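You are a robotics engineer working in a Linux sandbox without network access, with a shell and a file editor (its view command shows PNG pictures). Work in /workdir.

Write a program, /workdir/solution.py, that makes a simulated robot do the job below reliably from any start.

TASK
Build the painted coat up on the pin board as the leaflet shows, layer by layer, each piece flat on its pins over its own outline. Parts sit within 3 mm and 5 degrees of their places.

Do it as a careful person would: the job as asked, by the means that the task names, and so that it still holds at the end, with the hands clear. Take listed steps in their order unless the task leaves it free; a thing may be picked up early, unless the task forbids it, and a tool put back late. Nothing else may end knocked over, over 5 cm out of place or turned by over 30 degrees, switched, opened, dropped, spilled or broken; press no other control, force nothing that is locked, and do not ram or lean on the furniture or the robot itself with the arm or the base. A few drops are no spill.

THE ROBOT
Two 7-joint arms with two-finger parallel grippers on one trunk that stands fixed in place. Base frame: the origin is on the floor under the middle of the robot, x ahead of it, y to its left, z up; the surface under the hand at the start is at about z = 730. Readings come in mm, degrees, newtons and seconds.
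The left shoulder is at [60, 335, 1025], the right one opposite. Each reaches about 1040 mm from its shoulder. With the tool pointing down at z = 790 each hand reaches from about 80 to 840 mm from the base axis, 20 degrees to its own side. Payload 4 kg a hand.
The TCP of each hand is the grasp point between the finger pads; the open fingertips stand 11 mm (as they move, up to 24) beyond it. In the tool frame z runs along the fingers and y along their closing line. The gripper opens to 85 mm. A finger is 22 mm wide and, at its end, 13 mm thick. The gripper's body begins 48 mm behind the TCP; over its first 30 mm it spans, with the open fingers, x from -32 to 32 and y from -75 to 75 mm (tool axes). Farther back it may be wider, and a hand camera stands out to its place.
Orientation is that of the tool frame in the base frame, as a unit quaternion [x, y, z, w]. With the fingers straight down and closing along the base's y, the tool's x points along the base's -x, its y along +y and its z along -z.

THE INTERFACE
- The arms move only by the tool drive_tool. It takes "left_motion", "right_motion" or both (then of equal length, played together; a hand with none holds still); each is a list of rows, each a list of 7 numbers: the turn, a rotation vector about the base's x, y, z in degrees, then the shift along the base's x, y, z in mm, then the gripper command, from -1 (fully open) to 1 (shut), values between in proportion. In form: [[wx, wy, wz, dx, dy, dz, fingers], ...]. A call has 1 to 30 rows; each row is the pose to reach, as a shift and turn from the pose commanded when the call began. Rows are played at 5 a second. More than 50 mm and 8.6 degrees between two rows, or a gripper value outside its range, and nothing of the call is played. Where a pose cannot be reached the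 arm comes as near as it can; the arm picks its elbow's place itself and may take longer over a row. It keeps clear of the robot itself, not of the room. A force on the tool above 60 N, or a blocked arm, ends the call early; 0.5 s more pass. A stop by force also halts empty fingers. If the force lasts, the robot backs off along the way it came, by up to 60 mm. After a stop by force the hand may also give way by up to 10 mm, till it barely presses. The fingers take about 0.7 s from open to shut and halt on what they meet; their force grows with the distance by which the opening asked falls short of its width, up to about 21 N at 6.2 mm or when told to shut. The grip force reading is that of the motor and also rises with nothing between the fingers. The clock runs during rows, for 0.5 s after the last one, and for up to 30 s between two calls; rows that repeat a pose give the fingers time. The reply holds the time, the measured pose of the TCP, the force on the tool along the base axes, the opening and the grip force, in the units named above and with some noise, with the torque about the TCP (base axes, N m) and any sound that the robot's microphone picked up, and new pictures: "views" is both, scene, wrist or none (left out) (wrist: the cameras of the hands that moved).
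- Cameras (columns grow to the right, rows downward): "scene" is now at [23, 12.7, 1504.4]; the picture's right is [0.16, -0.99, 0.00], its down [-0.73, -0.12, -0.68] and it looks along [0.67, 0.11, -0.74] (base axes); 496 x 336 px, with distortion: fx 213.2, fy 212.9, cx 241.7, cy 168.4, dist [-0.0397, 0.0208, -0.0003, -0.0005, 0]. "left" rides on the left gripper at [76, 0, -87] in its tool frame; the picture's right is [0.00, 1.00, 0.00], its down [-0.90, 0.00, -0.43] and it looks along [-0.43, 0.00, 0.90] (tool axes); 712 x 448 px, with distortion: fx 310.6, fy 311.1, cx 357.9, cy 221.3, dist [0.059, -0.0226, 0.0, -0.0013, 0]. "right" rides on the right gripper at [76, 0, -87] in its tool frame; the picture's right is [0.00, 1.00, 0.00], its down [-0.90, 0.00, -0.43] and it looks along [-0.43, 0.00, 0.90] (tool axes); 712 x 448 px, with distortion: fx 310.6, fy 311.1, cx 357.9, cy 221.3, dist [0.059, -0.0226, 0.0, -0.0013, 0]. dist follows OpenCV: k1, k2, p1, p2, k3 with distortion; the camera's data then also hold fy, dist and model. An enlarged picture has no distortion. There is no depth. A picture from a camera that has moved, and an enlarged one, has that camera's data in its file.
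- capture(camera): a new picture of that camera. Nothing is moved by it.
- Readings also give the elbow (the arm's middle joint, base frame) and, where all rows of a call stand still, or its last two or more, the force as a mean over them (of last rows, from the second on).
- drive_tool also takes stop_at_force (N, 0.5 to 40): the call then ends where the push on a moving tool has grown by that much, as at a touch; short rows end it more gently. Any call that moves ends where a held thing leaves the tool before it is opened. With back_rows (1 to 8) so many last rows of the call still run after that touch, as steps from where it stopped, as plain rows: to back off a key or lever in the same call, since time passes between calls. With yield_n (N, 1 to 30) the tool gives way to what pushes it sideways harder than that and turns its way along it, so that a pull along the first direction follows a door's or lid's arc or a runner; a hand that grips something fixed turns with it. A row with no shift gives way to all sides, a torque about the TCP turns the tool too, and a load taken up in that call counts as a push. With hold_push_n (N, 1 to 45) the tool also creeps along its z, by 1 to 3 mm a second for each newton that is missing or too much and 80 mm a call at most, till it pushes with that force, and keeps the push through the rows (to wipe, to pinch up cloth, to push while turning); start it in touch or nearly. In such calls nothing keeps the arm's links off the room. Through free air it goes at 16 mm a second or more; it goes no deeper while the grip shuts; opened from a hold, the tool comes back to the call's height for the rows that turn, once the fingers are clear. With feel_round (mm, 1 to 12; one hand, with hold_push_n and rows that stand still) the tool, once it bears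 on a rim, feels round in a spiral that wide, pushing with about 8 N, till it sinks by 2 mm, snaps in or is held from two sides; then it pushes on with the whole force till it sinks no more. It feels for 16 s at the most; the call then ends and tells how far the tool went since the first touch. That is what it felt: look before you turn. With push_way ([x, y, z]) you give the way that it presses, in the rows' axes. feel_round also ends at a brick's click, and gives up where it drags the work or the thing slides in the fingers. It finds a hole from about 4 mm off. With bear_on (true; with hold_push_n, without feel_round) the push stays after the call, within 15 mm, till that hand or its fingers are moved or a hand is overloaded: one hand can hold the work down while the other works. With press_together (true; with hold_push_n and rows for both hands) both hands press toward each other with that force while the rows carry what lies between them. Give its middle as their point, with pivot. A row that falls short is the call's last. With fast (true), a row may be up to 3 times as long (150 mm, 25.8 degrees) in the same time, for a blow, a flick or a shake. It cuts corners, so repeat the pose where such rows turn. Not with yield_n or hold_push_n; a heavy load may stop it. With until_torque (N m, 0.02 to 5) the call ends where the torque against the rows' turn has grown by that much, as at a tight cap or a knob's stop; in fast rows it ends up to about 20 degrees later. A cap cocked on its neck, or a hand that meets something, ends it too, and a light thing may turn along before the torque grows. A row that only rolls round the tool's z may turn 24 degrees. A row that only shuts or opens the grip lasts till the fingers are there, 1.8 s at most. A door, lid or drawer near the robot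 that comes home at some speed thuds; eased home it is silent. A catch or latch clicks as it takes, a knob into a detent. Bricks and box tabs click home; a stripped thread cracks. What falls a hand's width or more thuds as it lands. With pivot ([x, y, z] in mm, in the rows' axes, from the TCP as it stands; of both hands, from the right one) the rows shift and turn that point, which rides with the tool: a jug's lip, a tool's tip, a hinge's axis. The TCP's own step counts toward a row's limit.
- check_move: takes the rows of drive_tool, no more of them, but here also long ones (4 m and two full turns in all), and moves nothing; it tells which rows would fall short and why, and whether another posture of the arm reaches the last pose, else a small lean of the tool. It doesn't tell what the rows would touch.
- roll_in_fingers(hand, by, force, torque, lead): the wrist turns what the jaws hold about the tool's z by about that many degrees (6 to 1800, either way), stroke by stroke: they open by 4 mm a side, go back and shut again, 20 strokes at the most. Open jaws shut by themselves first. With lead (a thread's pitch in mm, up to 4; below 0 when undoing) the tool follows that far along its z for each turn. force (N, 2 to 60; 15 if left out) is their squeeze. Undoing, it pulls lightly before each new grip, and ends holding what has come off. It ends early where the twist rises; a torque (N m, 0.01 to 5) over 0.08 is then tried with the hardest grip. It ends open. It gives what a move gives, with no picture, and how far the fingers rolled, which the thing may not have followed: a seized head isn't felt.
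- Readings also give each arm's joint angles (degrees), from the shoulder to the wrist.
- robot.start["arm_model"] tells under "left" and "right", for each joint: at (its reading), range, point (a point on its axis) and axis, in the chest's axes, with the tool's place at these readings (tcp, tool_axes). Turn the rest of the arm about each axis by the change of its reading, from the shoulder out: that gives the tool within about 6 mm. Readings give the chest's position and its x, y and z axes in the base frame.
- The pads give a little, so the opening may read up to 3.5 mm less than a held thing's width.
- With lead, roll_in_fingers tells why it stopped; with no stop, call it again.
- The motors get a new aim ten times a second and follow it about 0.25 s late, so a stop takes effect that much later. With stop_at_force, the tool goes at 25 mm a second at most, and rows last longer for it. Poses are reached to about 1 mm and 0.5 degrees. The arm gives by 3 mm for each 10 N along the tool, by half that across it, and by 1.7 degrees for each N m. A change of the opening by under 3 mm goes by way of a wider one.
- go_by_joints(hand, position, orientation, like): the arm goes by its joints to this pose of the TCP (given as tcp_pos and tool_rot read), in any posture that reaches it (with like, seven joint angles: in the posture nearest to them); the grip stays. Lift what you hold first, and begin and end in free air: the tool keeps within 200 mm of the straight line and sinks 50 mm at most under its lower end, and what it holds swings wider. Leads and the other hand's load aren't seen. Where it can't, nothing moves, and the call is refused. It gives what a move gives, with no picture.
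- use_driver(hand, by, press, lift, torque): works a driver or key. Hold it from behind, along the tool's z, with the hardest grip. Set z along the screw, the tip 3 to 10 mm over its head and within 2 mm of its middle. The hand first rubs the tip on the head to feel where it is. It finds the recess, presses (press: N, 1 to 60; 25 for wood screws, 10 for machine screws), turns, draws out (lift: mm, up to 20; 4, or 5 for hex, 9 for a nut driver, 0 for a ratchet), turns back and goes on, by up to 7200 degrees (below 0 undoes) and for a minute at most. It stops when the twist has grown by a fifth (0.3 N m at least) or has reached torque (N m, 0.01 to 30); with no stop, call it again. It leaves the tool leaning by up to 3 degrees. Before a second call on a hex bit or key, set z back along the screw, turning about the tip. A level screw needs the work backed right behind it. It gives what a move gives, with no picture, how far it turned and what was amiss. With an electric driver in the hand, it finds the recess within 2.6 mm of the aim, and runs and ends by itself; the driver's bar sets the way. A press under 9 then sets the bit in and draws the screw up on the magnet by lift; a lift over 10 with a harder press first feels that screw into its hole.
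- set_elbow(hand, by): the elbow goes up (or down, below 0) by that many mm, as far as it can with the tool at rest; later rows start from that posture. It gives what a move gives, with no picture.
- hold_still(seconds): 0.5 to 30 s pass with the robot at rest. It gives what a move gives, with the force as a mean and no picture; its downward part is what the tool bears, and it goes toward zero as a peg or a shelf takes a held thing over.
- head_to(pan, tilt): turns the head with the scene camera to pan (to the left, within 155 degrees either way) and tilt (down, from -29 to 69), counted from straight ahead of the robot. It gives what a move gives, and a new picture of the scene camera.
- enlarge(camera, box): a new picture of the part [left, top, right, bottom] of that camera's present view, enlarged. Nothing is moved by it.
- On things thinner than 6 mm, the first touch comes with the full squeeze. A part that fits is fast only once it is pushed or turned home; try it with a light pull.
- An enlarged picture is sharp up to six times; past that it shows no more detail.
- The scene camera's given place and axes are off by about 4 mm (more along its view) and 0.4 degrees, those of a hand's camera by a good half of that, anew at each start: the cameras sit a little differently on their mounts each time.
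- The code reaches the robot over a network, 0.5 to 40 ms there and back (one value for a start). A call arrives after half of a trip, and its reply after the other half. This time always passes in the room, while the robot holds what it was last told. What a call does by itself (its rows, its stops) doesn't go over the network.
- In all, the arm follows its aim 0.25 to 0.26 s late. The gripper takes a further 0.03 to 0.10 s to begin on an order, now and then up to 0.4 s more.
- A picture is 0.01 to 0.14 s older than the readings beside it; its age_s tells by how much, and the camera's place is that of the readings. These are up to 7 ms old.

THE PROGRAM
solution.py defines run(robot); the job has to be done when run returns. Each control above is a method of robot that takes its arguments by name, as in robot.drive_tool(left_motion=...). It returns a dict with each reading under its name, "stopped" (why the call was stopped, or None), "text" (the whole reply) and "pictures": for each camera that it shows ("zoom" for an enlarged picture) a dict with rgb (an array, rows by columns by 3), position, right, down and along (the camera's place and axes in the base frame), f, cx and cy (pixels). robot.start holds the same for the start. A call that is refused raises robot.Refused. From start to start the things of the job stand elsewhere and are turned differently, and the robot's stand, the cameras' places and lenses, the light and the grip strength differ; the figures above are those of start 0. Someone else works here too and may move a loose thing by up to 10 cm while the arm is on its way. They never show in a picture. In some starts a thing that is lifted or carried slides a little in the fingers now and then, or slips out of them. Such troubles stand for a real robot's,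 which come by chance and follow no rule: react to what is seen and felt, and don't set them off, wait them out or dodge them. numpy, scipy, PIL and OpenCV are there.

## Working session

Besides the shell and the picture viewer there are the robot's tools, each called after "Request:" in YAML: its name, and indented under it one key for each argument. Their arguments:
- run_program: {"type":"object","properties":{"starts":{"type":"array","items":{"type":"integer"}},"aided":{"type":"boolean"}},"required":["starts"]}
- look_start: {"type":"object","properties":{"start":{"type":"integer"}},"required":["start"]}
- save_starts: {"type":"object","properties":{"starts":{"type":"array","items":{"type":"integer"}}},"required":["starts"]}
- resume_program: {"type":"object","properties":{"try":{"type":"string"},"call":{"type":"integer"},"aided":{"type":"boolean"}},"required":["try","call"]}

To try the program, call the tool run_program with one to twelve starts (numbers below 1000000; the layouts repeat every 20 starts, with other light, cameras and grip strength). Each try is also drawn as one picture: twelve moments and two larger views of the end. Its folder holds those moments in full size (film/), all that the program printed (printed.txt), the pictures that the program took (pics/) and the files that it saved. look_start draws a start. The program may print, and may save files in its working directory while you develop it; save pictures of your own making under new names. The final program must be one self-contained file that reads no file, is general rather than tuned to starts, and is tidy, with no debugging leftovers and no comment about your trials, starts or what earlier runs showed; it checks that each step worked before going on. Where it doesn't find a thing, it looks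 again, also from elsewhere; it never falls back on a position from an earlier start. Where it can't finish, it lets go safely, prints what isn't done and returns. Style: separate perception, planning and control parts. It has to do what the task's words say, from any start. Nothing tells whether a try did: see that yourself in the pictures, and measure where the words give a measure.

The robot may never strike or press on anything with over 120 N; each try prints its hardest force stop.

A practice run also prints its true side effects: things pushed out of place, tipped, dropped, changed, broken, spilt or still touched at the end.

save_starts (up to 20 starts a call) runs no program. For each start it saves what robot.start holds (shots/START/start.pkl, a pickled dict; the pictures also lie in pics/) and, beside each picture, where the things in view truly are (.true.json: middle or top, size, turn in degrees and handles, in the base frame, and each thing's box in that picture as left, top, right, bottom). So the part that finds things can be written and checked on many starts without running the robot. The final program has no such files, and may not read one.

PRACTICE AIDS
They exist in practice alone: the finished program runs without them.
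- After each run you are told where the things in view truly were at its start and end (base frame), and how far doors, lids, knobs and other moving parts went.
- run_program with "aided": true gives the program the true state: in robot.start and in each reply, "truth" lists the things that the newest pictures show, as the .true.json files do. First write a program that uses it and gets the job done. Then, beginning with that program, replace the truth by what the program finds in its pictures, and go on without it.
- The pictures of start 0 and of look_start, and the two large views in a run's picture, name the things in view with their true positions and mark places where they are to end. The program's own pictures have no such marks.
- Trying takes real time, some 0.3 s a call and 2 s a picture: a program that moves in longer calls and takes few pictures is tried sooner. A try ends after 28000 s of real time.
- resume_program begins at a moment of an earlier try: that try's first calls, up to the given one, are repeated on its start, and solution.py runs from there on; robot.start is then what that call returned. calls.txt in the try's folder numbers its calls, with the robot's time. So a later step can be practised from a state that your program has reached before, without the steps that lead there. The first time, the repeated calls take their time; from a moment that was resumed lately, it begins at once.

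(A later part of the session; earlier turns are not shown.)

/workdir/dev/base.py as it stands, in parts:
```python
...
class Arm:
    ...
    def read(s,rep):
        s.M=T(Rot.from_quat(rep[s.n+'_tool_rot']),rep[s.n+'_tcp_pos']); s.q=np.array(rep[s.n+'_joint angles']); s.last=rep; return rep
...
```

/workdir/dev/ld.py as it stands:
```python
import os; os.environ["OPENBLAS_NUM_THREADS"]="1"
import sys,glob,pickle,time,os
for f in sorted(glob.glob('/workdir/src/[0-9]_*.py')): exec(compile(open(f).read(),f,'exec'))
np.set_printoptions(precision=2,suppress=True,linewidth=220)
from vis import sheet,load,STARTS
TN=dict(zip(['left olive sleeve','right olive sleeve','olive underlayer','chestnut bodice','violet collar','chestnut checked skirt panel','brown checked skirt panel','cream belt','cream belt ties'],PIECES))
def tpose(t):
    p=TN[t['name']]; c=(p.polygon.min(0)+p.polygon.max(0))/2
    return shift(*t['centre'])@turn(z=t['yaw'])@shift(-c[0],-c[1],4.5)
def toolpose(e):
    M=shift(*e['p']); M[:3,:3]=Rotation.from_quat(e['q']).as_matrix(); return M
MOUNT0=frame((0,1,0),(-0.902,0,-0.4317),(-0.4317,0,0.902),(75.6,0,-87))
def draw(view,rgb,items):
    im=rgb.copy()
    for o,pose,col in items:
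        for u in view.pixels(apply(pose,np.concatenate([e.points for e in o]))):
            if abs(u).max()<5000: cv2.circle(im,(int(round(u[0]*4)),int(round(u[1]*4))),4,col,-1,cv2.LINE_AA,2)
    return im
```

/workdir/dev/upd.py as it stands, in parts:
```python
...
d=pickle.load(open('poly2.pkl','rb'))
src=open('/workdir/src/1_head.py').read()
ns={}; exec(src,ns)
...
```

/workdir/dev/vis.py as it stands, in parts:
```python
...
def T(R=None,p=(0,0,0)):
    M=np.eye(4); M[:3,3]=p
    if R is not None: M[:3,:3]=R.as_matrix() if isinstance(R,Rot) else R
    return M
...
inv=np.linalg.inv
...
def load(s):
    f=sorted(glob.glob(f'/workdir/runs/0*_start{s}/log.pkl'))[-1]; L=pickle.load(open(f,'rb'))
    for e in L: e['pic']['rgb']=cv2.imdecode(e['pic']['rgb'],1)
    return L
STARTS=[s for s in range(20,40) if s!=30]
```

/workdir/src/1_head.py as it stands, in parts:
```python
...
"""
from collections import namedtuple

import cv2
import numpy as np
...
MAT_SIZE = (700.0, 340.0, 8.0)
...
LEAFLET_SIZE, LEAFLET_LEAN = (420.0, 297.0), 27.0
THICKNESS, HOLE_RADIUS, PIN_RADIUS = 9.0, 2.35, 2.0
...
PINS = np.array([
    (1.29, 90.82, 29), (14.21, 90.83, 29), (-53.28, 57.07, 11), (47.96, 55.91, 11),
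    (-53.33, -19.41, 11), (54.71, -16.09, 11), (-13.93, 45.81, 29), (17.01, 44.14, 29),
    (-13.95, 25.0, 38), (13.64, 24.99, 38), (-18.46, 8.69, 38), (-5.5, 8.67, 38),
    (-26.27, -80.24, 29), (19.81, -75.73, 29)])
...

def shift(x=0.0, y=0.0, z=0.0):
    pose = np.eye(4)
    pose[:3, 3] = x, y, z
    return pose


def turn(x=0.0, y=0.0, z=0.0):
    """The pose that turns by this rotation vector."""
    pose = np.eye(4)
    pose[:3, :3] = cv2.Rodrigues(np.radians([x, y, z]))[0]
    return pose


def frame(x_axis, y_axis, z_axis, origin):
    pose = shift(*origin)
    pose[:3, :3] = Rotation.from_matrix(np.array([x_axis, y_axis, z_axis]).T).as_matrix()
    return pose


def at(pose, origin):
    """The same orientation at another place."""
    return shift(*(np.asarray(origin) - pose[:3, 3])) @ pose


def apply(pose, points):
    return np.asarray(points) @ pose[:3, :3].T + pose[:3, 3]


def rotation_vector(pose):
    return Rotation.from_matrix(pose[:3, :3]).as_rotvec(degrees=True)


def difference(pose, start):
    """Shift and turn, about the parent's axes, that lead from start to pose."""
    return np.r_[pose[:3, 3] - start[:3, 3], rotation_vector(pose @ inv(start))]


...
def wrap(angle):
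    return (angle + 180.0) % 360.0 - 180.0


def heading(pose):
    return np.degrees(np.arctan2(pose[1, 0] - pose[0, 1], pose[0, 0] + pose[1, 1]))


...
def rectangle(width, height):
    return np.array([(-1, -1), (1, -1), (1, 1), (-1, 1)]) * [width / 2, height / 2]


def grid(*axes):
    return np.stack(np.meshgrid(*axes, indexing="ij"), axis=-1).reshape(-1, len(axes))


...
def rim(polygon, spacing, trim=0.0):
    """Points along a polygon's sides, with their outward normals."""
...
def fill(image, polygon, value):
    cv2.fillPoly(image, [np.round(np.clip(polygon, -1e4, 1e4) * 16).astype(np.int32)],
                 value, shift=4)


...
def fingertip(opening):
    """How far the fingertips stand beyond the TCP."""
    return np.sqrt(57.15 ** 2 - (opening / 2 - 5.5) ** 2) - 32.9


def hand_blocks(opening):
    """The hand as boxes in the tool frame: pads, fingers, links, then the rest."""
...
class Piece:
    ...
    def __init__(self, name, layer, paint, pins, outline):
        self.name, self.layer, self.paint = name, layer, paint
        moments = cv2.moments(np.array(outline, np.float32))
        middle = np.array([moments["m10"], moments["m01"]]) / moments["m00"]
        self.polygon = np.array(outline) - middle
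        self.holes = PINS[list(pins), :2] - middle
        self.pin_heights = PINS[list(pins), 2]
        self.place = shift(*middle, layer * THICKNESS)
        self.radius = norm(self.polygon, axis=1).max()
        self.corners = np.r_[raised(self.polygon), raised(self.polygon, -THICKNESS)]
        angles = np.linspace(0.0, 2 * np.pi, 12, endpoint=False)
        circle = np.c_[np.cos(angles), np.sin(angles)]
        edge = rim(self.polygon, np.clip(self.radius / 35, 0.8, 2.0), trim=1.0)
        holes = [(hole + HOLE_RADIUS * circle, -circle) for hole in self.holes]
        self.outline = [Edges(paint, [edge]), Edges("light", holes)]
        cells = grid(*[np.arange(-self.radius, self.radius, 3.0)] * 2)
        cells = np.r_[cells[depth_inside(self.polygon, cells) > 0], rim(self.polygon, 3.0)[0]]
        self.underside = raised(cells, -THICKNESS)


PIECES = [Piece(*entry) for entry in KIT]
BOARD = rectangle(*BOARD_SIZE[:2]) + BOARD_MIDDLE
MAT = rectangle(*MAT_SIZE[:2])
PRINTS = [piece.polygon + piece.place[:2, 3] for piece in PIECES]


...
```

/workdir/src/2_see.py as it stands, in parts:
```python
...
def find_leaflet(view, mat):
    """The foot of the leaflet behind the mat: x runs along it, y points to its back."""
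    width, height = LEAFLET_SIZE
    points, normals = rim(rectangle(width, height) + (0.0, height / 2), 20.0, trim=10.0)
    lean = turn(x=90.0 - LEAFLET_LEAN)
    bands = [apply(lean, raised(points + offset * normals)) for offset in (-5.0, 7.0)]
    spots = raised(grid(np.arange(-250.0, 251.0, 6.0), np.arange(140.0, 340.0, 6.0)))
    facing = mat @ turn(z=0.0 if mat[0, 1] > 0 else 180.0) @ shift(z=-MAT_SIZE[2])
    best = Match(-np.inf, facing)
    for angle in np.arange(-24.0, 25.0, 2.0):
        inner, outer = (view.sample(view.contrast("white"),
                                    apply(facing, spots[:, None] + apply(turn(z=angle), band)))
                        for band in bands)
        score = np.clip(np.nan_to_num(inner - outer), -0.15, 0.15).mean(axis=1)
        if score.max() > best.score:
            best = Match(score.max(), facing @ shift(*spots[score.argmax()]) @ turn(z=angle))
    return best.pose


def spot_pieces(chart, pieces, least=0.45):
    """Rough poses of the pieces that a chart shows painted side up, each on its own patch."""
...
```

```bash
cd /workdir/dev; cat > u1.py <<'EOF'
from ld import *
DOWN=turn(y=180)
rows={'left':[], 'right':[]}; G=[]
for s in STARTS:
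    L=load(s); tr={t['name']:t for t in L[0]['truth']}; m=np.array(tr['coat work mat']['centre'][:2])
    for n,p in TN.items():
        P=apply(tpose(tr[n]),p.corners); G.append((s,p.paint,*(P[:,:2].min(0)-m),*(P[:,:2].max(0)-m),*tr[n]['centre'][:2],tr[n]['tilt']))
    for e in L:
        if 'j' not in e: continue
        sg=1 if e['hand']=='left' else -1; T=toolpose(e); x,y=T[:2,3]-[60,335*sg]; az=np.degrees(np.arctan2(y,x))
        tw=heading(turn(z=-az)@T@DOWN)%360
        rows[e['hand']].append([tw,wrap(180-sg*e['j'][6]-tw),np.hypot(x,y),*e['j']])
for h,r in rows.items():
    r=np.array(r); print(h,len(r))
    for lo in range(0,360,30):
        k=r[(r[:,0]>=lo)&(r[:,0]<lo+30)]
        if len(k): print(lo,len(k),'dev',np.percentile(k[:,1],[0,10,50,90,100]),'q3',np.percentile(k[:,5],[0,50,100]),'q5',np.percentile(k[:,7],[0,50,100]))
for paint in('green','other'):
    g=np.array([x[2:] for x in G if (x[1]=='green')==(paint=='green')]); print(paint,g.min(0),g.max(0))
    r=np.hypot(g[:,4]-60,g[:,5]-(335 if paint=='green' else -335)); print(np.sort(r)[:8],np.sort(r)[-8:])
print([x[:1]+tuple(np.round(x[2:])) for x in G if x[1]=='green' and x[5]>340 and x[4]>100])
print(np.sort([x[-1] for x in G])[::-1][:30])
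EOF
python u1.py; ls /workdir/pics | head -30
```

```text
left 247
30 13 dev [ 0.16  7.68 17.94 24.43 29.3 ] q3 [-55.6 -33.7  -2.3] q5 [ 1.2 24.4 42.3]
60 6 dev [ 9.1  10.89 18.38 26.88 30.47] q3 [-52.2  -33.35 -17.9 ] q5 [12.8  23.55 34.6 ]
90 14 dev [-17.03 -10.58  -7.92   8.19  14.4 ] q3 [-20.3   13.25  22.6 ] q5 [-15.5  -6.8  15.7]
120 35 dev [-30.24 -16.7   -2.38  13.05  31.88] q3 [-27.6   0.7  40.9] q5 [-30.   -1.7  35. ]
150 12 dev [-32.14 -26.62 -16.33  -6.23  -6.08] q3 [ 8.5  29.95 42.2 ] q5 [-28.9 -16.7  -5.9]
180 80 dev [-45.68 -25.35 -15.    -4.85  -2.44] q3 [ 2.7 24.9 48.5] q5 [-44.   -12.65  -1.9 ]
210 59 dev [-43.95 -32.2  -21.27 -11.67   7.52] q3 [-8.2 31.7 64.2] q5 [-44.9 -21.2   8.9]
240 9 dev [-44.58 -34.36 -27.87 -14.88 -14.88] q3 [27.4 38.  61.4] q5 [-44.  -27.6 -12. ]
270 5 dev [-30.1  -27.7  -21.68 -11.22  -9.18] q3 [16.5 44.6 51.2] q5 [-38.3 -30.8 -11.7]
300 14 dev [-30.   -29.36 -24.1  -19.42 -17.72] q3 [31.1 42.2 61.7] q5 [-46.6  -27.25 -18.2 ]
right 417
0 9 dev [-24.89 -20.97  14.59  28.66  33.35] q3 [-47.   35.4  55.7] q5 [-47.3 -28.1  41. ]
30 25 dev [ 4.67  4.99 10.61 21.67 27.68] q3 [ 5.9 20.3 44.1] q5 [-37.3 -13.9  -4. ]
60 8 dev [ 7.56  7.56 11.96 28.76 41.67] q3 [-110.5   20.4   40.2] q5 [-47.   -15.85 -10.2 ]
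90 42 dev [-4.72 -1.95  9.11 48.81 67.9 ] q3 [-115.5    8.3   49.9] q5 [-63.2   -9.45   5.7 ]
120 50 dev [-16.03  -7.77   8.27  17.18  71.67] q3 [-131.2    9.7   25.1] q5 [-71.2  -7.6  17.9]
150 90 dev [-23.16 -10.18   1.88  11.18  64.29] q3 [-107.7     1.15   38.6 ] q5 [-59.5  -1.4  23.9]
180 24 dev [-20.57 -15.34   1.77  12.24  18.3 ] q3 [-30.8   1.1  24.2] q5 [-19.9   -0.05  23.7 ]
210 34 dev [-36.58 -32.23 -14.31   1.38  67.51] q3 [-112.8  -17.2    2. ] q5 [-65.9   15.65  37.8 ]
240 49 dev [-28.58 -19.55  -6.24   5.26  52.98] q3 [-137.6  -19.     1.6] q5 [-43.3   9.3  33.4]
270 28 dev [-44.44 -35.74 -14.6   22.81  32.34] q3 [-143.7   -35.85  -14.8 ] q5 [-34.6  22.3  51.2]
300 17 dev [-39.21 -37.36 -24.4  -16.77 -14.63] q3 [-64.2 -47.7 -24.2] q5 [19.1 37.9 45.5]
330 41 dev [-31.68 -23.58  15.17  27.2   31.92] q3 [-58.3  33.3  57.3] q5 [-47.8 -28.8  51.4]
green [-154.28   91.04  -80.1   173.98  331.     21.      0.  ] [ 35.41 362.45 170.05 435.98 639.   470.    12.  ]
[280.49 296.38 311.26 313.6  319.66 319.98 330.3  331.04] [488.36 488.36 489.   516.43 525.82 529.7  549.87 612.24]
other [-176.15 -464.68 -146.17 -401.71  242.   -499.      0.  ] [153.92  94.68 218.28 121.11 739.    91.    90.  ]
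[182.1  224.   231.18 239.73 253.34 275.26 276.52 278.84] [629.16 630.59 631.18 646.8  651.46 694.89 706.17 714.81]
[]
[90 28 26 18 15 13 12 10  9  8  8  8  7  7  7  7  7  6  6  6  6  6  6  5  5  4  0  0  0  0]
```

```bash
cd /workdir/src; cat > 3_plan.py <<'EOF'


# ----------------------------------------------------------------------------
# Planning
# ----------------------------------------------------------------------------

Pinch = namedtuple("Pinch", "pose width cost")
Grasp = namedtuple("Grasp", "side tool width play cost")  # tool: in the piece's frame

DOWN = turn(y=180.0)
CAMERA_MOUNT = frame((0, 1, 0), (-0.902, 0, -0.432), (-0.432, 0, 0.902), (76, 0, -87))
SHOULDERS = {"left": np.array([60.0, 335.0, 1025.0]), "right": np.array([60.0, -335.0, 1025.0])}
UPPER_ARM, FOREARM, HAND = 421.0, 314.0, 309.5
PAD_WIDTH = 22.0
TRAVEL_HEIGHT = 55.0  # of fingertips and load over the board
RELEASE_PLAY = 2.0  # between a pad and a piece that is let go


class Solid:
    """All that lies under some polygons of a plane."""

    def __init__(self, polygons, cell=0.5):
        points = np.concatenate(polygons)
        self.cell, self.corner = cell, points.min(axis=0) - 40.0
        size = ((points.max(axis=0) + 40.0 - self.corner) / cell).astype(int)
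        outside = np.ones(size[::-1], np.uint8)
        for polygon in polygons:
            fill(outside, (polygon - self.corner) / cell, 0)
        self.field = cell * cv2.distanceTransform(outside, cv2.DIST_L2, 5)

    def room(self, points):
        """The least distance of some points; height counts threefold, being known better."""
        cells = np.rint((points[:, :2] - self.corner) / self.cell).astype(int)
        columns, rows = np.clip(cells, 0, np.array(self.field.shape[::-1]) - 1).T
        return np.maximum(self.field[rows, columns], 3.0 * points[:, 2]).min()


SOLIDS = {piece: Solid([piece.polygon]) for piece in PIECES}
PIN_SOLIDS = {height: Solid([pin[:2] + PIN_RADIUS * CIRCLE for pin in PINS if pin[2] == height])
              for height in set(PINS[:, 2])}
BOARD_SOLID, MAT_SOLID = Solid([BOARD]), Solid([MAT], 1.0)
TABLE_SOLID = Solid([rectangle(4000.0, 4000.0)], 20.0)
LEAFLET_SOLID = Solid([LEAFLET + 10.0 * np.sign(LEAFLET - LEAFLET.mean(axis=0))], 2.0)


class Scene:
    """Where the things are believed to be."""

    def __init__(self):
        self.board = self.mat = self.leaflet = None
        self.loose = {}
        self.built = []

    def place(self, piece):
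        return self.board @ piece.place

    def poses(self):
        return {**self.loose, **{piece: self.place(piece) for piece in self.built}}

    def travel_height(self):
        return self.board[2, 3] + TRAVEL_HEIGHT

    def obstacles(self, but=None):
        return [(TABLE_SOLID, self.mat @ shift(z=-MAT_SIZE[2])), (MAT_SOLID, self.mat),
                (BOARD_SOLID, self.board), (LEAFLET_SOLID, self.leaflet @ shift(z=10.0)),
                *[(solid, self.board @ shift(z=height)) for height, solid in PIN_SOLIDS.items()],
                *[(SOLIDS[piece], pose) for piece, pose in self.poses().items() if piece != but]]


def room(points, pose, obstacles):
    """How far the points of a body at this pose stay from all obstacles."""
    return min(solid.room(apply(inv(place) @ pose, points)) for solid, place in obstacles)


@lru_cache(maxsize=None)
def hand_points(opening):
    """Points on the faces of the hand that can meet what lies under it."""
    points = []
    for block in hand_blocks(opening):
        low, high = block.min(axis=0), block.max(axis=0)
        spacing = 3.0 if high[2] > -30.0 else 12.0
        cells = grid(*[np.linspace(a, b, int((b - a) / spacing) + 2) for a, b in zip(low, high)])
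        points.append(cells[(cells[:, 2] == high[2]) | np.isin(cells[:, 0], (low[0], high[0]))])
    return np.concatenate(points)


def hand_room(tool, width, play, obstacles):
    """The room for a hand that opens and shuts around something of this width."""
    return min(room(hand_points(round(opening)), tool, obstacles)
               for opening in (width + 2 * play, width - 1.0))


def stance(side, tool):
    """A tool's distance, bearing and height from a shoulder, its twist and its lean."""
    x, y = tool[:2, 3] - SHOULDERS[side][:2]
    bearing = np.degrees(np.arctan2(y, x))
    local = turn(z=-bearing) @ tool @ DOWN
    twist = heading(local) % 360.0
    lean = rotation_vector(turn(z=-twist) @ local)[:2]
    return np.array([np.hypot(x, y), bearing, tool[2, 3], twist, *lean])


def tool_in(side, stance):
    distance, bearing, height, twist, *lean = stance
    return (shift(*SHOULDERS[side][:2], height) @ turn(z=bearing) @ shift(distance)
            @ turn(z=twist) @ turn(*lean) @ DOWN)


def strain(side, tool):
    """How near a pose brings an arm to its limits; infinite beyond them."""
    wrist = apply(tool, (0.0, 0.0, -HAND)) - SHOULDERS[side]
    span = norm(wrist)
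    if not 262.0 < span < 715.0:
        return np.inf
    outward = wrist / span
    upward = np.array([0.0, 0.0, 1.0]) - outward[2] * outward
    along = (UPPER_ARM ** 2 + span ** 2 - FOREARM ** 2) / (2 * span)
    elbow = along * outward + np.sqrt(UPPER_ARM ** 2 - along ** 2) * upward / norm(upward)
    bend = np.degrees(np.arccos(np.clip((wrist - elbow) @ tool[:3, 2] / FOREARM, -1.0, 1.0)))
    twist = abs(wrap(stance(side, tool)[3]))
    margins = np.array([(span - 262.0) / 40, (715.0 - span) / 40, (112.0 - bend) / 15,
                        (twist - 10.0) / 50, (norm(wrist[:2]) - 170.0) / 100])
    return np.inf if margins.min() < 0 else 4.0 * (np.maximum(1.0 - margins, 0.0) ** 2).sum()


def lifted(scene, tool, load=()):
    """The pose above this one at which fingertips and load clear the pins."""
    points = np.concatenate([*hand_blocks(0.0)[:4], *hand_blocks(85.0), *load])
    return shift(z=max(scene.travel_height() - apply(tool, points)[:, 2].min(), 0.0)) @ tool


def within_row(tool, last):
    step = difference(tool, last)
    return norm(step[:3]) < 42.0 and norm(step[3:]) < 8.0


def sweep(side, start, end):
    """Tool poses that lead from one stance to another, easing in and out."""
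    for count in range(2, 400, 2):
        middle = [start + (end - start) * (0.5 + k * np.pi / 4 / count) for k in (-1, 1)]
        if within_row(*[tool_in(side, part) for part in middle]):
            shares = 0.5 - 0.5 * np.cos(np.linspace(0.0, np.pi, count + 1))
            tools = [tool_in(side, start + share * (end - start)) for share in shares]
            if all(map(within_row, tools[1:], tools)):
                break
    return tools[1:]


def plan_route(scene, side, start, goal, load=()):
    """Tool poses from a stance to a pose; they swing round the shoulder, clear of the leaflet."""
    end = stance(side, goal)
    direct = sweep(side, start, end)
    if scene.leaflet is None:
        return direct
    points = np.concatenate([hand_points(85), *load])
    leaflet = [(LEAFLET_SOLID, scene.leaflet @ shift(z=10.0))]
    wanted = min(25.0, *[0.8 * room(points, tool, leaflet) for tool in (direct[0], goal)])
    tools = direct
    for limit in max(start[0], end[0]) - np.array([50.0, 100.0, 200.0]):
        if min(room(points, tool, leaflet) for tool in tools) >= wanted:
            break
        inner = [np.r_[min(part[0], max(limit, 300.0)), part[1:]] for part in (start, end)]
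        stops = [start, *inner, end]
        tools = [tool for pair in zip(stops, stops[1:]) for tool in sweep(side, *pair)]
    return tools


def viewpoint(side, target, distance, twist, lean):
    """The tool pose whose camera faces a point, the tool leaning out from the shoulder."""
    bearing = stance(side, shift(*target) @ DOWN)[1]
    camera = turn(z=bearing) @ turn(y=-lean) @ turn(z=twist) @ DOWN @ CAMERA_MOUNT
    sight = camera[:3, :3] @ (0.0, -0.17, 0.985)
    return at(camera, target - distance * sight) @ inv(CAMERA_MOUNT)


def plan_look(scene, side, target, twist):
    """A comfortable pose, of about this twist, for a wide look at a point; with its cost."""
    obstacles, options = scene.obstacles(), []
    for spin, lean in grid(np.arange(60.0, 301.0, 30.0), np.arange(-36.0, 37.0, 12.0)):
        tool = lifted(scene, viewpoint(side, target, 250.0, spin, lean))
        options.append((strain(side, tool) + abs(lean) / 12 + abs(spin - twist) / 60, tool))
    for cost, tool in sorted(options, key=lambda option: option[0]):
        if room(hand_points(85), tool, obstacles) > 30.0:
            return cost, tool
    return np.inf, None


@lru_cache(maxsize=None)
def pinches(piece):
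    """The places at which two flat pads hold a piece without turning it."""
    points, best = rim(piece.polygon, 0.5)[0], {}
    for angle in np.arange(0.0, 180.0, 1.5):
        along, across = (points @ turn(z=angle)[:2, :2]).T
        for middle in np.arange(along.min() + 4.0, along.max() - 4.0, 2.0):
            under, near = (abs(along - middle) < PAD_WIDTH / 2 + extra for extra in (0.0, 1.5))
            low, high = across[under].min(), across[under].max()
            if high - low > 72.0 or np.ptp(across[near]) > high - low + 1.0:
                continue
            upper, lower = along[under & (across > high - 0.5)], along[under & (across < low + 0.5)]
            base = min(upper.max() - lower.min(), lower.max() - upper.min())
            pose = turn(z=angle) @ shift(middle, (low + high) / 2)
            cost = (PAD_WIDTH - base) / 6 + (norm(pose[:2, 3]) / 35) ** 2
            key = angle // 9, middle // 6
            if base > 8.0 and (key not in best or cost < best[key].cost):
                best[key] = Pinch(pose, high - low, cost)
    return list(best.values())


def pinch_tool(pinch, flip, pitch, depth):
    """The tool pose whose pads reach so far down a piece's walls."""
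    lean = turn(z=flip) @ turn(y=pitch) @ DOWN
    pad = apply(lean, grid(np.linspace(-PAD_WIDTH / 2, PAD_WIDTH / 2, 12), [0.0],
                           fingertip(pinch.width - 2.0) - np.arange(14.0)))
    low = pad[:, 2].min()
    return pinch.pose @ shift(-pad[pad[:, 2] < low + depth, 0].mean(), 0.0, -depth - low) @ lean


@lru_cache(maxsize=None)
def holds(piece):
    """All ways to hold a piece, the firmest first."""
    ways = [(pinch.cost + abs(pitch) / 8 + (7.0 - depth), pinch, flip, pitch, depth)
            for pinch in pinches(piece) for flip in (0.0, 180.0)
            for pitch in (0.0, 12.0, -12.0, 25.0, -25.0) for depth in (7.0, 5.5, 4.0)]
    return sorted(ways, key=lambda way: way[0])


def column_strain(side, tool):
    return max(strain(side, tool), strain(side, shift(z=60.0) @ tool))


def plan_grasp(scene, piece, sides, goal=None):
    """The best grasp of a loose piece with which it can also be set down at a goal, or None."""
    obstacles, best = scene.obstacles(but=piece), Grasp(None, None, 0.0, 0.0, np.inf)
    for firmness, pinch, *way in holds(piece):
        if firmness >= best.cost:
            break
        tool = pinch_tool(pinch, *way)
        ends = [pose @ tool for pose in (scene.loose[piece], goal) if pose is not None]
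        effort, side = min((sum(column_strain(side, end) for end in ends), side) for side in sides)
        cost = firmness + effort
        if goal is not None and cost < best.cost:
            cost += crowding(hand_room(ends[1], pinch.width, RELEASE_PLAY, obstacles))
        for play in (5.0, 3.5, 2.0):
            if cost + crowding(play) < best.cost:
                total = cost + crowding(min(play, hand_room(ends[0], pinch.width, play, obstacles)))
                if total < best.cost:
                    best = Grasp(side, tool, pinch.width, play, total)
    return best if best.side else None


def crowding(gap):
    return max(6.0 / gap - 1.5, 0.0) if gap > 0.9 else np.inf
EOF
python - <<'EOF'
import re
s=open('1_head.py').read()
s=s.replace("from collections import namedtuple\n","from collections import namedtuple\nfrom functools import lru_cache\n")
s=s.replace('''        angles = np.linspace(0.0, 2 * np.pi, 12, endpoint=False)
        circle = np.c_[np.cos(angles), np.sin(angles)]
''','')
s=s.replace("HOLE_RADIUS * circle, -circle","HOLE_RADIUS * CIRCLE, -CIRCLE")
s=s.replace('''def shift(x=0.0''','''CIRCLE = np.array([(np.cos(k * np.pi / 6), np.sin(k * np.pi / 6)) for k in range(12)])


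def shift(x=0.0''')
s=s.replace("MAT = rectangle(*MAT_SIZE[:2])\n","MAT = rectangle(*MAT_SIZE[:2])\nLEAFLET = rectangle(*LEAFLET_SIZE) + (0.0, LEAFLET_SIZE[1] / 2)\n")
open('1_head.py','w').write(s)
s=open('2_see.py').read()
s=s.replace('''    """The foot of the leaflet behind the mat: x runs along it, y points to its back."""
    width, height = LEAFLET_SIZE
    points, normals = rim(rectangle(width, height) + (0.0, height / 2), 20.0, trim=10.0)
''','''    """The face of the leaflet behind the mat, from the middle of its foot."""
    points, normals = rim(LEAFLET, 20.0, trim=10.0)
''').replace("    return best.pose\n\n\ndef spot","    return best.pose @ lean\n\n\ndef spot")
open('2_see.py','w').write(s)
EOF
cd ../dev; cat > p1.py <<'EOF'
from ld import *
SV=pickle.load(open('survey.pkl','rb'))
for p in PIECES:
    t0=time.time(); ps=pinches(p); print(p.name,len(ps),round(time.time()-t0,1),[(round(heading(q.pose)),(q.pose[:2,3]+p.place[:2,3]).round().tolist(),round(q.width),round(q.cost,1)) for q in sorted(ps,key=lambda q:q.cost)[:4]])
for s in STARTS:
    L=load(s); tr={t['name']:t for t in L[0]['truth']}; B=shift(*tr['pin board']['centre'][:2],750)@turn(z=-90)
    sc=Scene(); sc.board=B; sc.mat=B@shift(0,10,-12); d=difference(B,SV[s][0]); sc.leaflet=shift(*d[:3])@SV[s][2]@turn(x=63)
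    sc.loose={p:tpose(tr[n]) for n,p in TN.items()}
    row=''; t0=time.time()
    for p in PIECES:
        g=plan_grasp(sc,p,['left','right'],sc.place(p))
        if g is None: row+=' | NONE t%d'%tr[[n for n in TN if TN[n]==p][0]]['tilt']
        else:
            T=sc.place(p)@g.tool; st=stance(g.side,T); row+=' | %s %.1f w%2.0f y%3.0f p%.0f'%(g.side[0],g.cost,g.width,(inv(B)@T)[1,3],abs(st[5]))
        del sc.loose[p]; sc.built.append(p)
    print(s,row,round(time.time()-t0,1))
EOF
python p1.py
```

```text
left sleeve 20 0.5 [(87, [-42.0, 19.0], 39, np.float64(0.1)), (90, [-41.0, 51.0], 45, np.float64(1.5)), (90, [-41.0, 53.0], 45, np.float64(1.7)), (90, [-45.0, -5.0], 44, np.float64(1.8))]
right sleeve 17 0.5 [(90, [41.0, 34.0], 36, np.float64(0.4)), (90, [44.0, -2.0], 45, np.float64(1.5)), (90, [44.0, -4.0], 45, np.float64(1.5)), (90, [44.0, -10.0], 46, np.float64(1.8))]
underlayer 15 0.7 [(86, [-0.0, 32.0], 44, np.float64(1.1)), (86, [-0.0, 34.0], 44, np.float64(1.3)), (87, [1.0, 70.0], 54, np.float64(6.2)), (88, [1.0, 67.0], 54, np.float64(6.2))]
bodice 4 0.4 [(0, [-11.0, 48.0], 30, np.float64(2.3)), (178, [-11.0, 48.0], 30, np.float64(2.3)), (140, [-19.0, 40.0], 50, np.float64(2.5)), (39, [29.0, 44.0], 39, np.float64(2.8))]
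collar 7 0.2 [(0, [8.0, 87.0], 22, np.float64(1.8)), (178, [6.0, 88.0], 23, np.float64(2.0)), (0, [6.0, 87.0], 22, np.float64(2.1)), (93, [8.0, 90.0], 28, np.float64(2.1))]
chestnut skirt panel 19 0.5 [(78, [-23.0, -34.0], 37, np.float64(0.6)), (78, [-24.0, -36.0], 37, np.float64(0.8)), (78, [-22.0, -28.0], 37, np.float64(1.0)), (81, [-25.0, -41.0], 37, np.float64(1.2))]
brown skirt panel 18 0.5 [(93, [22.0, -67.0], 34, np.float64(0.9)), (93, [22.0, -69.0], 34, np.float64(0.9)), (93, [22.0, -75.0], 34, np.float64(1.2)), (93, [22.0, -61.0], 33, np.float64(1.4))]
belt 16 0.2 [(0, [0.0, 25.0], 14, np.float64(0.1)), (0, [-2.0, 25.0], 14, np.float64(0.1)), (178, [-5.0, 25.0], 14, np.float64(0.1)), (178, [-7.0, 25.0], 14, np.float64(0.2))]
belt ties 24 0.4 [(88, [-12.0, -17.0], 26, np.float64(0.1)), (88, [-12.0, -11.0], 26, np.float64(0.1)), (88, [-12.0, -19.0], 26, np.float64(0.2)), (88, [-12.0, -25.0], 26, np.float64(0.2))]
20  | l 2.3 w44 y-10 p0 | l 1.8 w45 y -2 p0 | l 1.1 w44 y 31 p0 | r 2.5 w50 y 40 p0 | r 2.2 w28 y 88 p0 | l 0.6 w37 y-34 p0 | r 3.2 w34 y-75 p0 | r 3.0 w47 y 24 p12 | r 0.1 w26 y-17 p0 3.9
21  | l 2.3 w44 y-10 p0 | l 1.8 w45 y -2 p0 | l 1.1 w44 y 31 p0 | r 2.5 w50 y 40 p0 | r 3.2 w22 y 87 p0 | l 0.6 w37 y-34 p0 | r 2.8 w34 y-87 p0 | r 1.5 w47 y 25 p0 | r 0.1 w26 y-17 p0 1.6
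22  | l 2.3 w44 y-10 p0 | l 4.7 w45 y  6 p0 | r 1.1 w44 y 31 p0 | r 2.5 w50 y 40 p0 | l 2.1 w28 y 90 p0 | r 0.6 w37 y-34 p0 | l 2.8 w34 y-87 p0 | r 1.5 w47 y 25 p0 | r 0.1 w26 y-17 p0 3.5
23  | l 2.4 w44 y-10 p0 | l 1.8 w45 y -4 p0 | l 2.8 w44 y 32 p0 | r 2.5 w50 y 40 p0 | r 2.9 w28 y 82 p0 | r 0.6 w37 y-34 p0 | r 2.8 w34 y-87 p0 | r 6.7 w47 y 26 p0 | r 0.3 w26 y-31 p0 3.8
24  | r 2.3 w44 y-10 p0 | l 1.8 w45 y -2 p0 | l 1.1 w44 y 31 p0 | r 2.5 w50 y 40 p0 | r 2.1 w28 y 90 p0 | r 0.6 w37 y-34 p0 | r 4.1 w34 y-75 p0 | r 2.1 w47 y 25 p0 | r 0.3 w26 y-17 p0 2.4
25  | l 3.5 w44 y -9 p0 | l 2.2 w45 y -2 p0 | l 1.1 w44 y 31 p0 | r 2.5 w50 y 40 p0 | r 2.1 w28 y 90 p0 | l 1.9 w37 y-28 p0 | l 2.8 w34 y-87 p0 | r 2.5 w14 y 25 p0 | r 0.3 w26 y-17 p0 3.3
26  | l 3.2 w44 y-10 p0 | l 1.8 w45 y -2 p0 | r 2.8 w44 y 34 p12 | r 2.8 w50 y 40 p0 | r 2.1 w28 y 90 p0 | l 0.6 w37 y-34 p0 | l 2.8 w34 y-87 p0 | l 1.5 w47 y 25 p0 | r 0.1 w26 y-17 p0 1.9
27  | l 2.3 w44 y-10 p0 | r 1.9 w45 y -2 p0 | l 1.1 w44 y 31 p0 | r 2.5 w50 y 40 p0 | l 2.1 w28 y 90 p0 | r 0.7 w37 y-34 p0 | r 3.6 w34 y-87 p0 | l 2.4 w14 y 25 p12 | r 0.7 w26 y-17 p0 2.2
28  | r 2.3 w44 y-10 p0 | l 1.8 w45 y -2 p0 | l 1.1 w44 y 31 p0 | r 2.7 w50 y 40 p0 | r 2.1 w28 y 90 p0 | r 0.6 w37 y-34 p0 | r 4.1 w34 y-87 p0 | l 1.5 w47 y 25 p0 | r 1.6 w26 y-17 p0 2.3
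29  | l 4.1 w45 y 63 p0 | l 2.0 w45 y -2 p0 | l 1.1 w44 y 31 p0 | r 2.8 w39 y 43 p0 | l 2.1 w28 y 90 p0 | l 0.6 w37 y-34 p0 | l 2.8 w34 y-87 p0 | r 1.5 w47 y 25 p0 | r 0.1 w26 y-17 p0 2.4
31  | r 2.3 w44 y-10 p0 | l 1.8 w45 y -2 p0 | l 1.1 w44 y 31 p0 | r 2.5 w50 y 40 p0 | r 2.1 w28 y 90 p0 | r 0.6 w37 y-34 p0 | r 2.8 w34 y-87 p0 | r 2.4 w14 y 25 p0 | r 0.3 w26 y-31 p0 2.0
32  | l 2.3 w44 y-10 p0 | l 1.8 w45 y -2 p0 | l 1.1 w44 y 31 p0 | r 2.8 w39 y 44 p0 | l 2.1 w28 y 90 p0 | r 4.3 w34 y-84 p0 | l 2.9 w34 y-87 p0 | r 1.5 w47 y 25 p0 | r 1.9 w26 y-17 p0 6.5
33  | r 2.5 w44 y-10 p0 | l 1.8 w45 y -2 p0 | l 1.1 w44 y 31 p0 | r 2.8 w39 y 44 p0 | l 2.2 w28 y 90 p0 | l 0.6 w37 y-34 p0 | r 2.8 w34 y-87 p0 | r 2.4 w14 y 25 p12 | r 1.6 w26 y-14 p12 2.3
34  | l 2.3 w44 y-10 p0 | l 2.0 w45 y -2 p0 | l 1.1 w44 y 31 p0 | l 2.5 w50 y 40 p0 | l 2.1 w28 y 90 p0 | l 0.6 w37 y-34 p0 | l 2.8 w34 y-87 p0 | l 1.5 w47 y 25 p0 | r 2.6 w 9 y-61 p0 6.7
35  | l 2.3 w44 y-10 p0 | l 2.6 w45 y -2 p0 | l 1.1 w44 y 31 p0 | r 2.5 w50 y 40 p0 | l 2.9 w28 y 82 p0 | l 0.6 w37 y-34 p0 | l 3.3 w34 y-87 p0 | r 1.5 w47 y 25 p0 | r 0.1 w26 y-17 p0 2.1
36  | l 3.5 w44 y -9 p0 | l 1.8 w45 y -2 p0 | l 2.0 w44 y 31 p0 | r 2.8 w39 y 44 p0 | r 2.1 w28 y 90 p0 | r 0.7 w37 y-34 p0 | r 2.8 w34 y-87 p0 | r 1.5 w47 y 25 p0 | l 0.1 w26 y-17 p0 2.5
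37  | l 3.5 w44 y -9 p0 | l 1.8 w45 y -2 p0 | l 1.1 w44 y 31 p0 | r 2.5 w50 y 40 p0 | r 2.1 w28 y 90 p0 | l 0.6 w37 y-34 p0 | l 2.8 w34 y-87 p0 | r 4.6 w47 y 22 p25 | l 1.6 w26 y-19 p12 7.1
38  | l 2.3 w44 y-10 p0 | r 1.8 w45 y -2 p0 | l 1.1 w44 y 31 p0 | r 2.5 w50 y 40 p0 | r 2.1 w28 y 90 p0 | l 0.6 w37 y-34 p0 | l 4.9 w33 y-63 p12 | l 1.6 w47 y 25 p0 | l 0.6 w26 y-17 p0 4.0
39  | l 3.5 w44 y -9 p0 | r 2.0 w45 y -2 p0 | l 1.1 w44 y 31 p0 | r 2.5 w50 y 40 p0 | r 2.1 w28 y 90 p0 | l 0.6 w37 y-34 p0 | l 3.2 w34 y-75 p0 | r 2.4 w14 y 25 p0 | r 0.7 w26 y-17 p0 3.4
```

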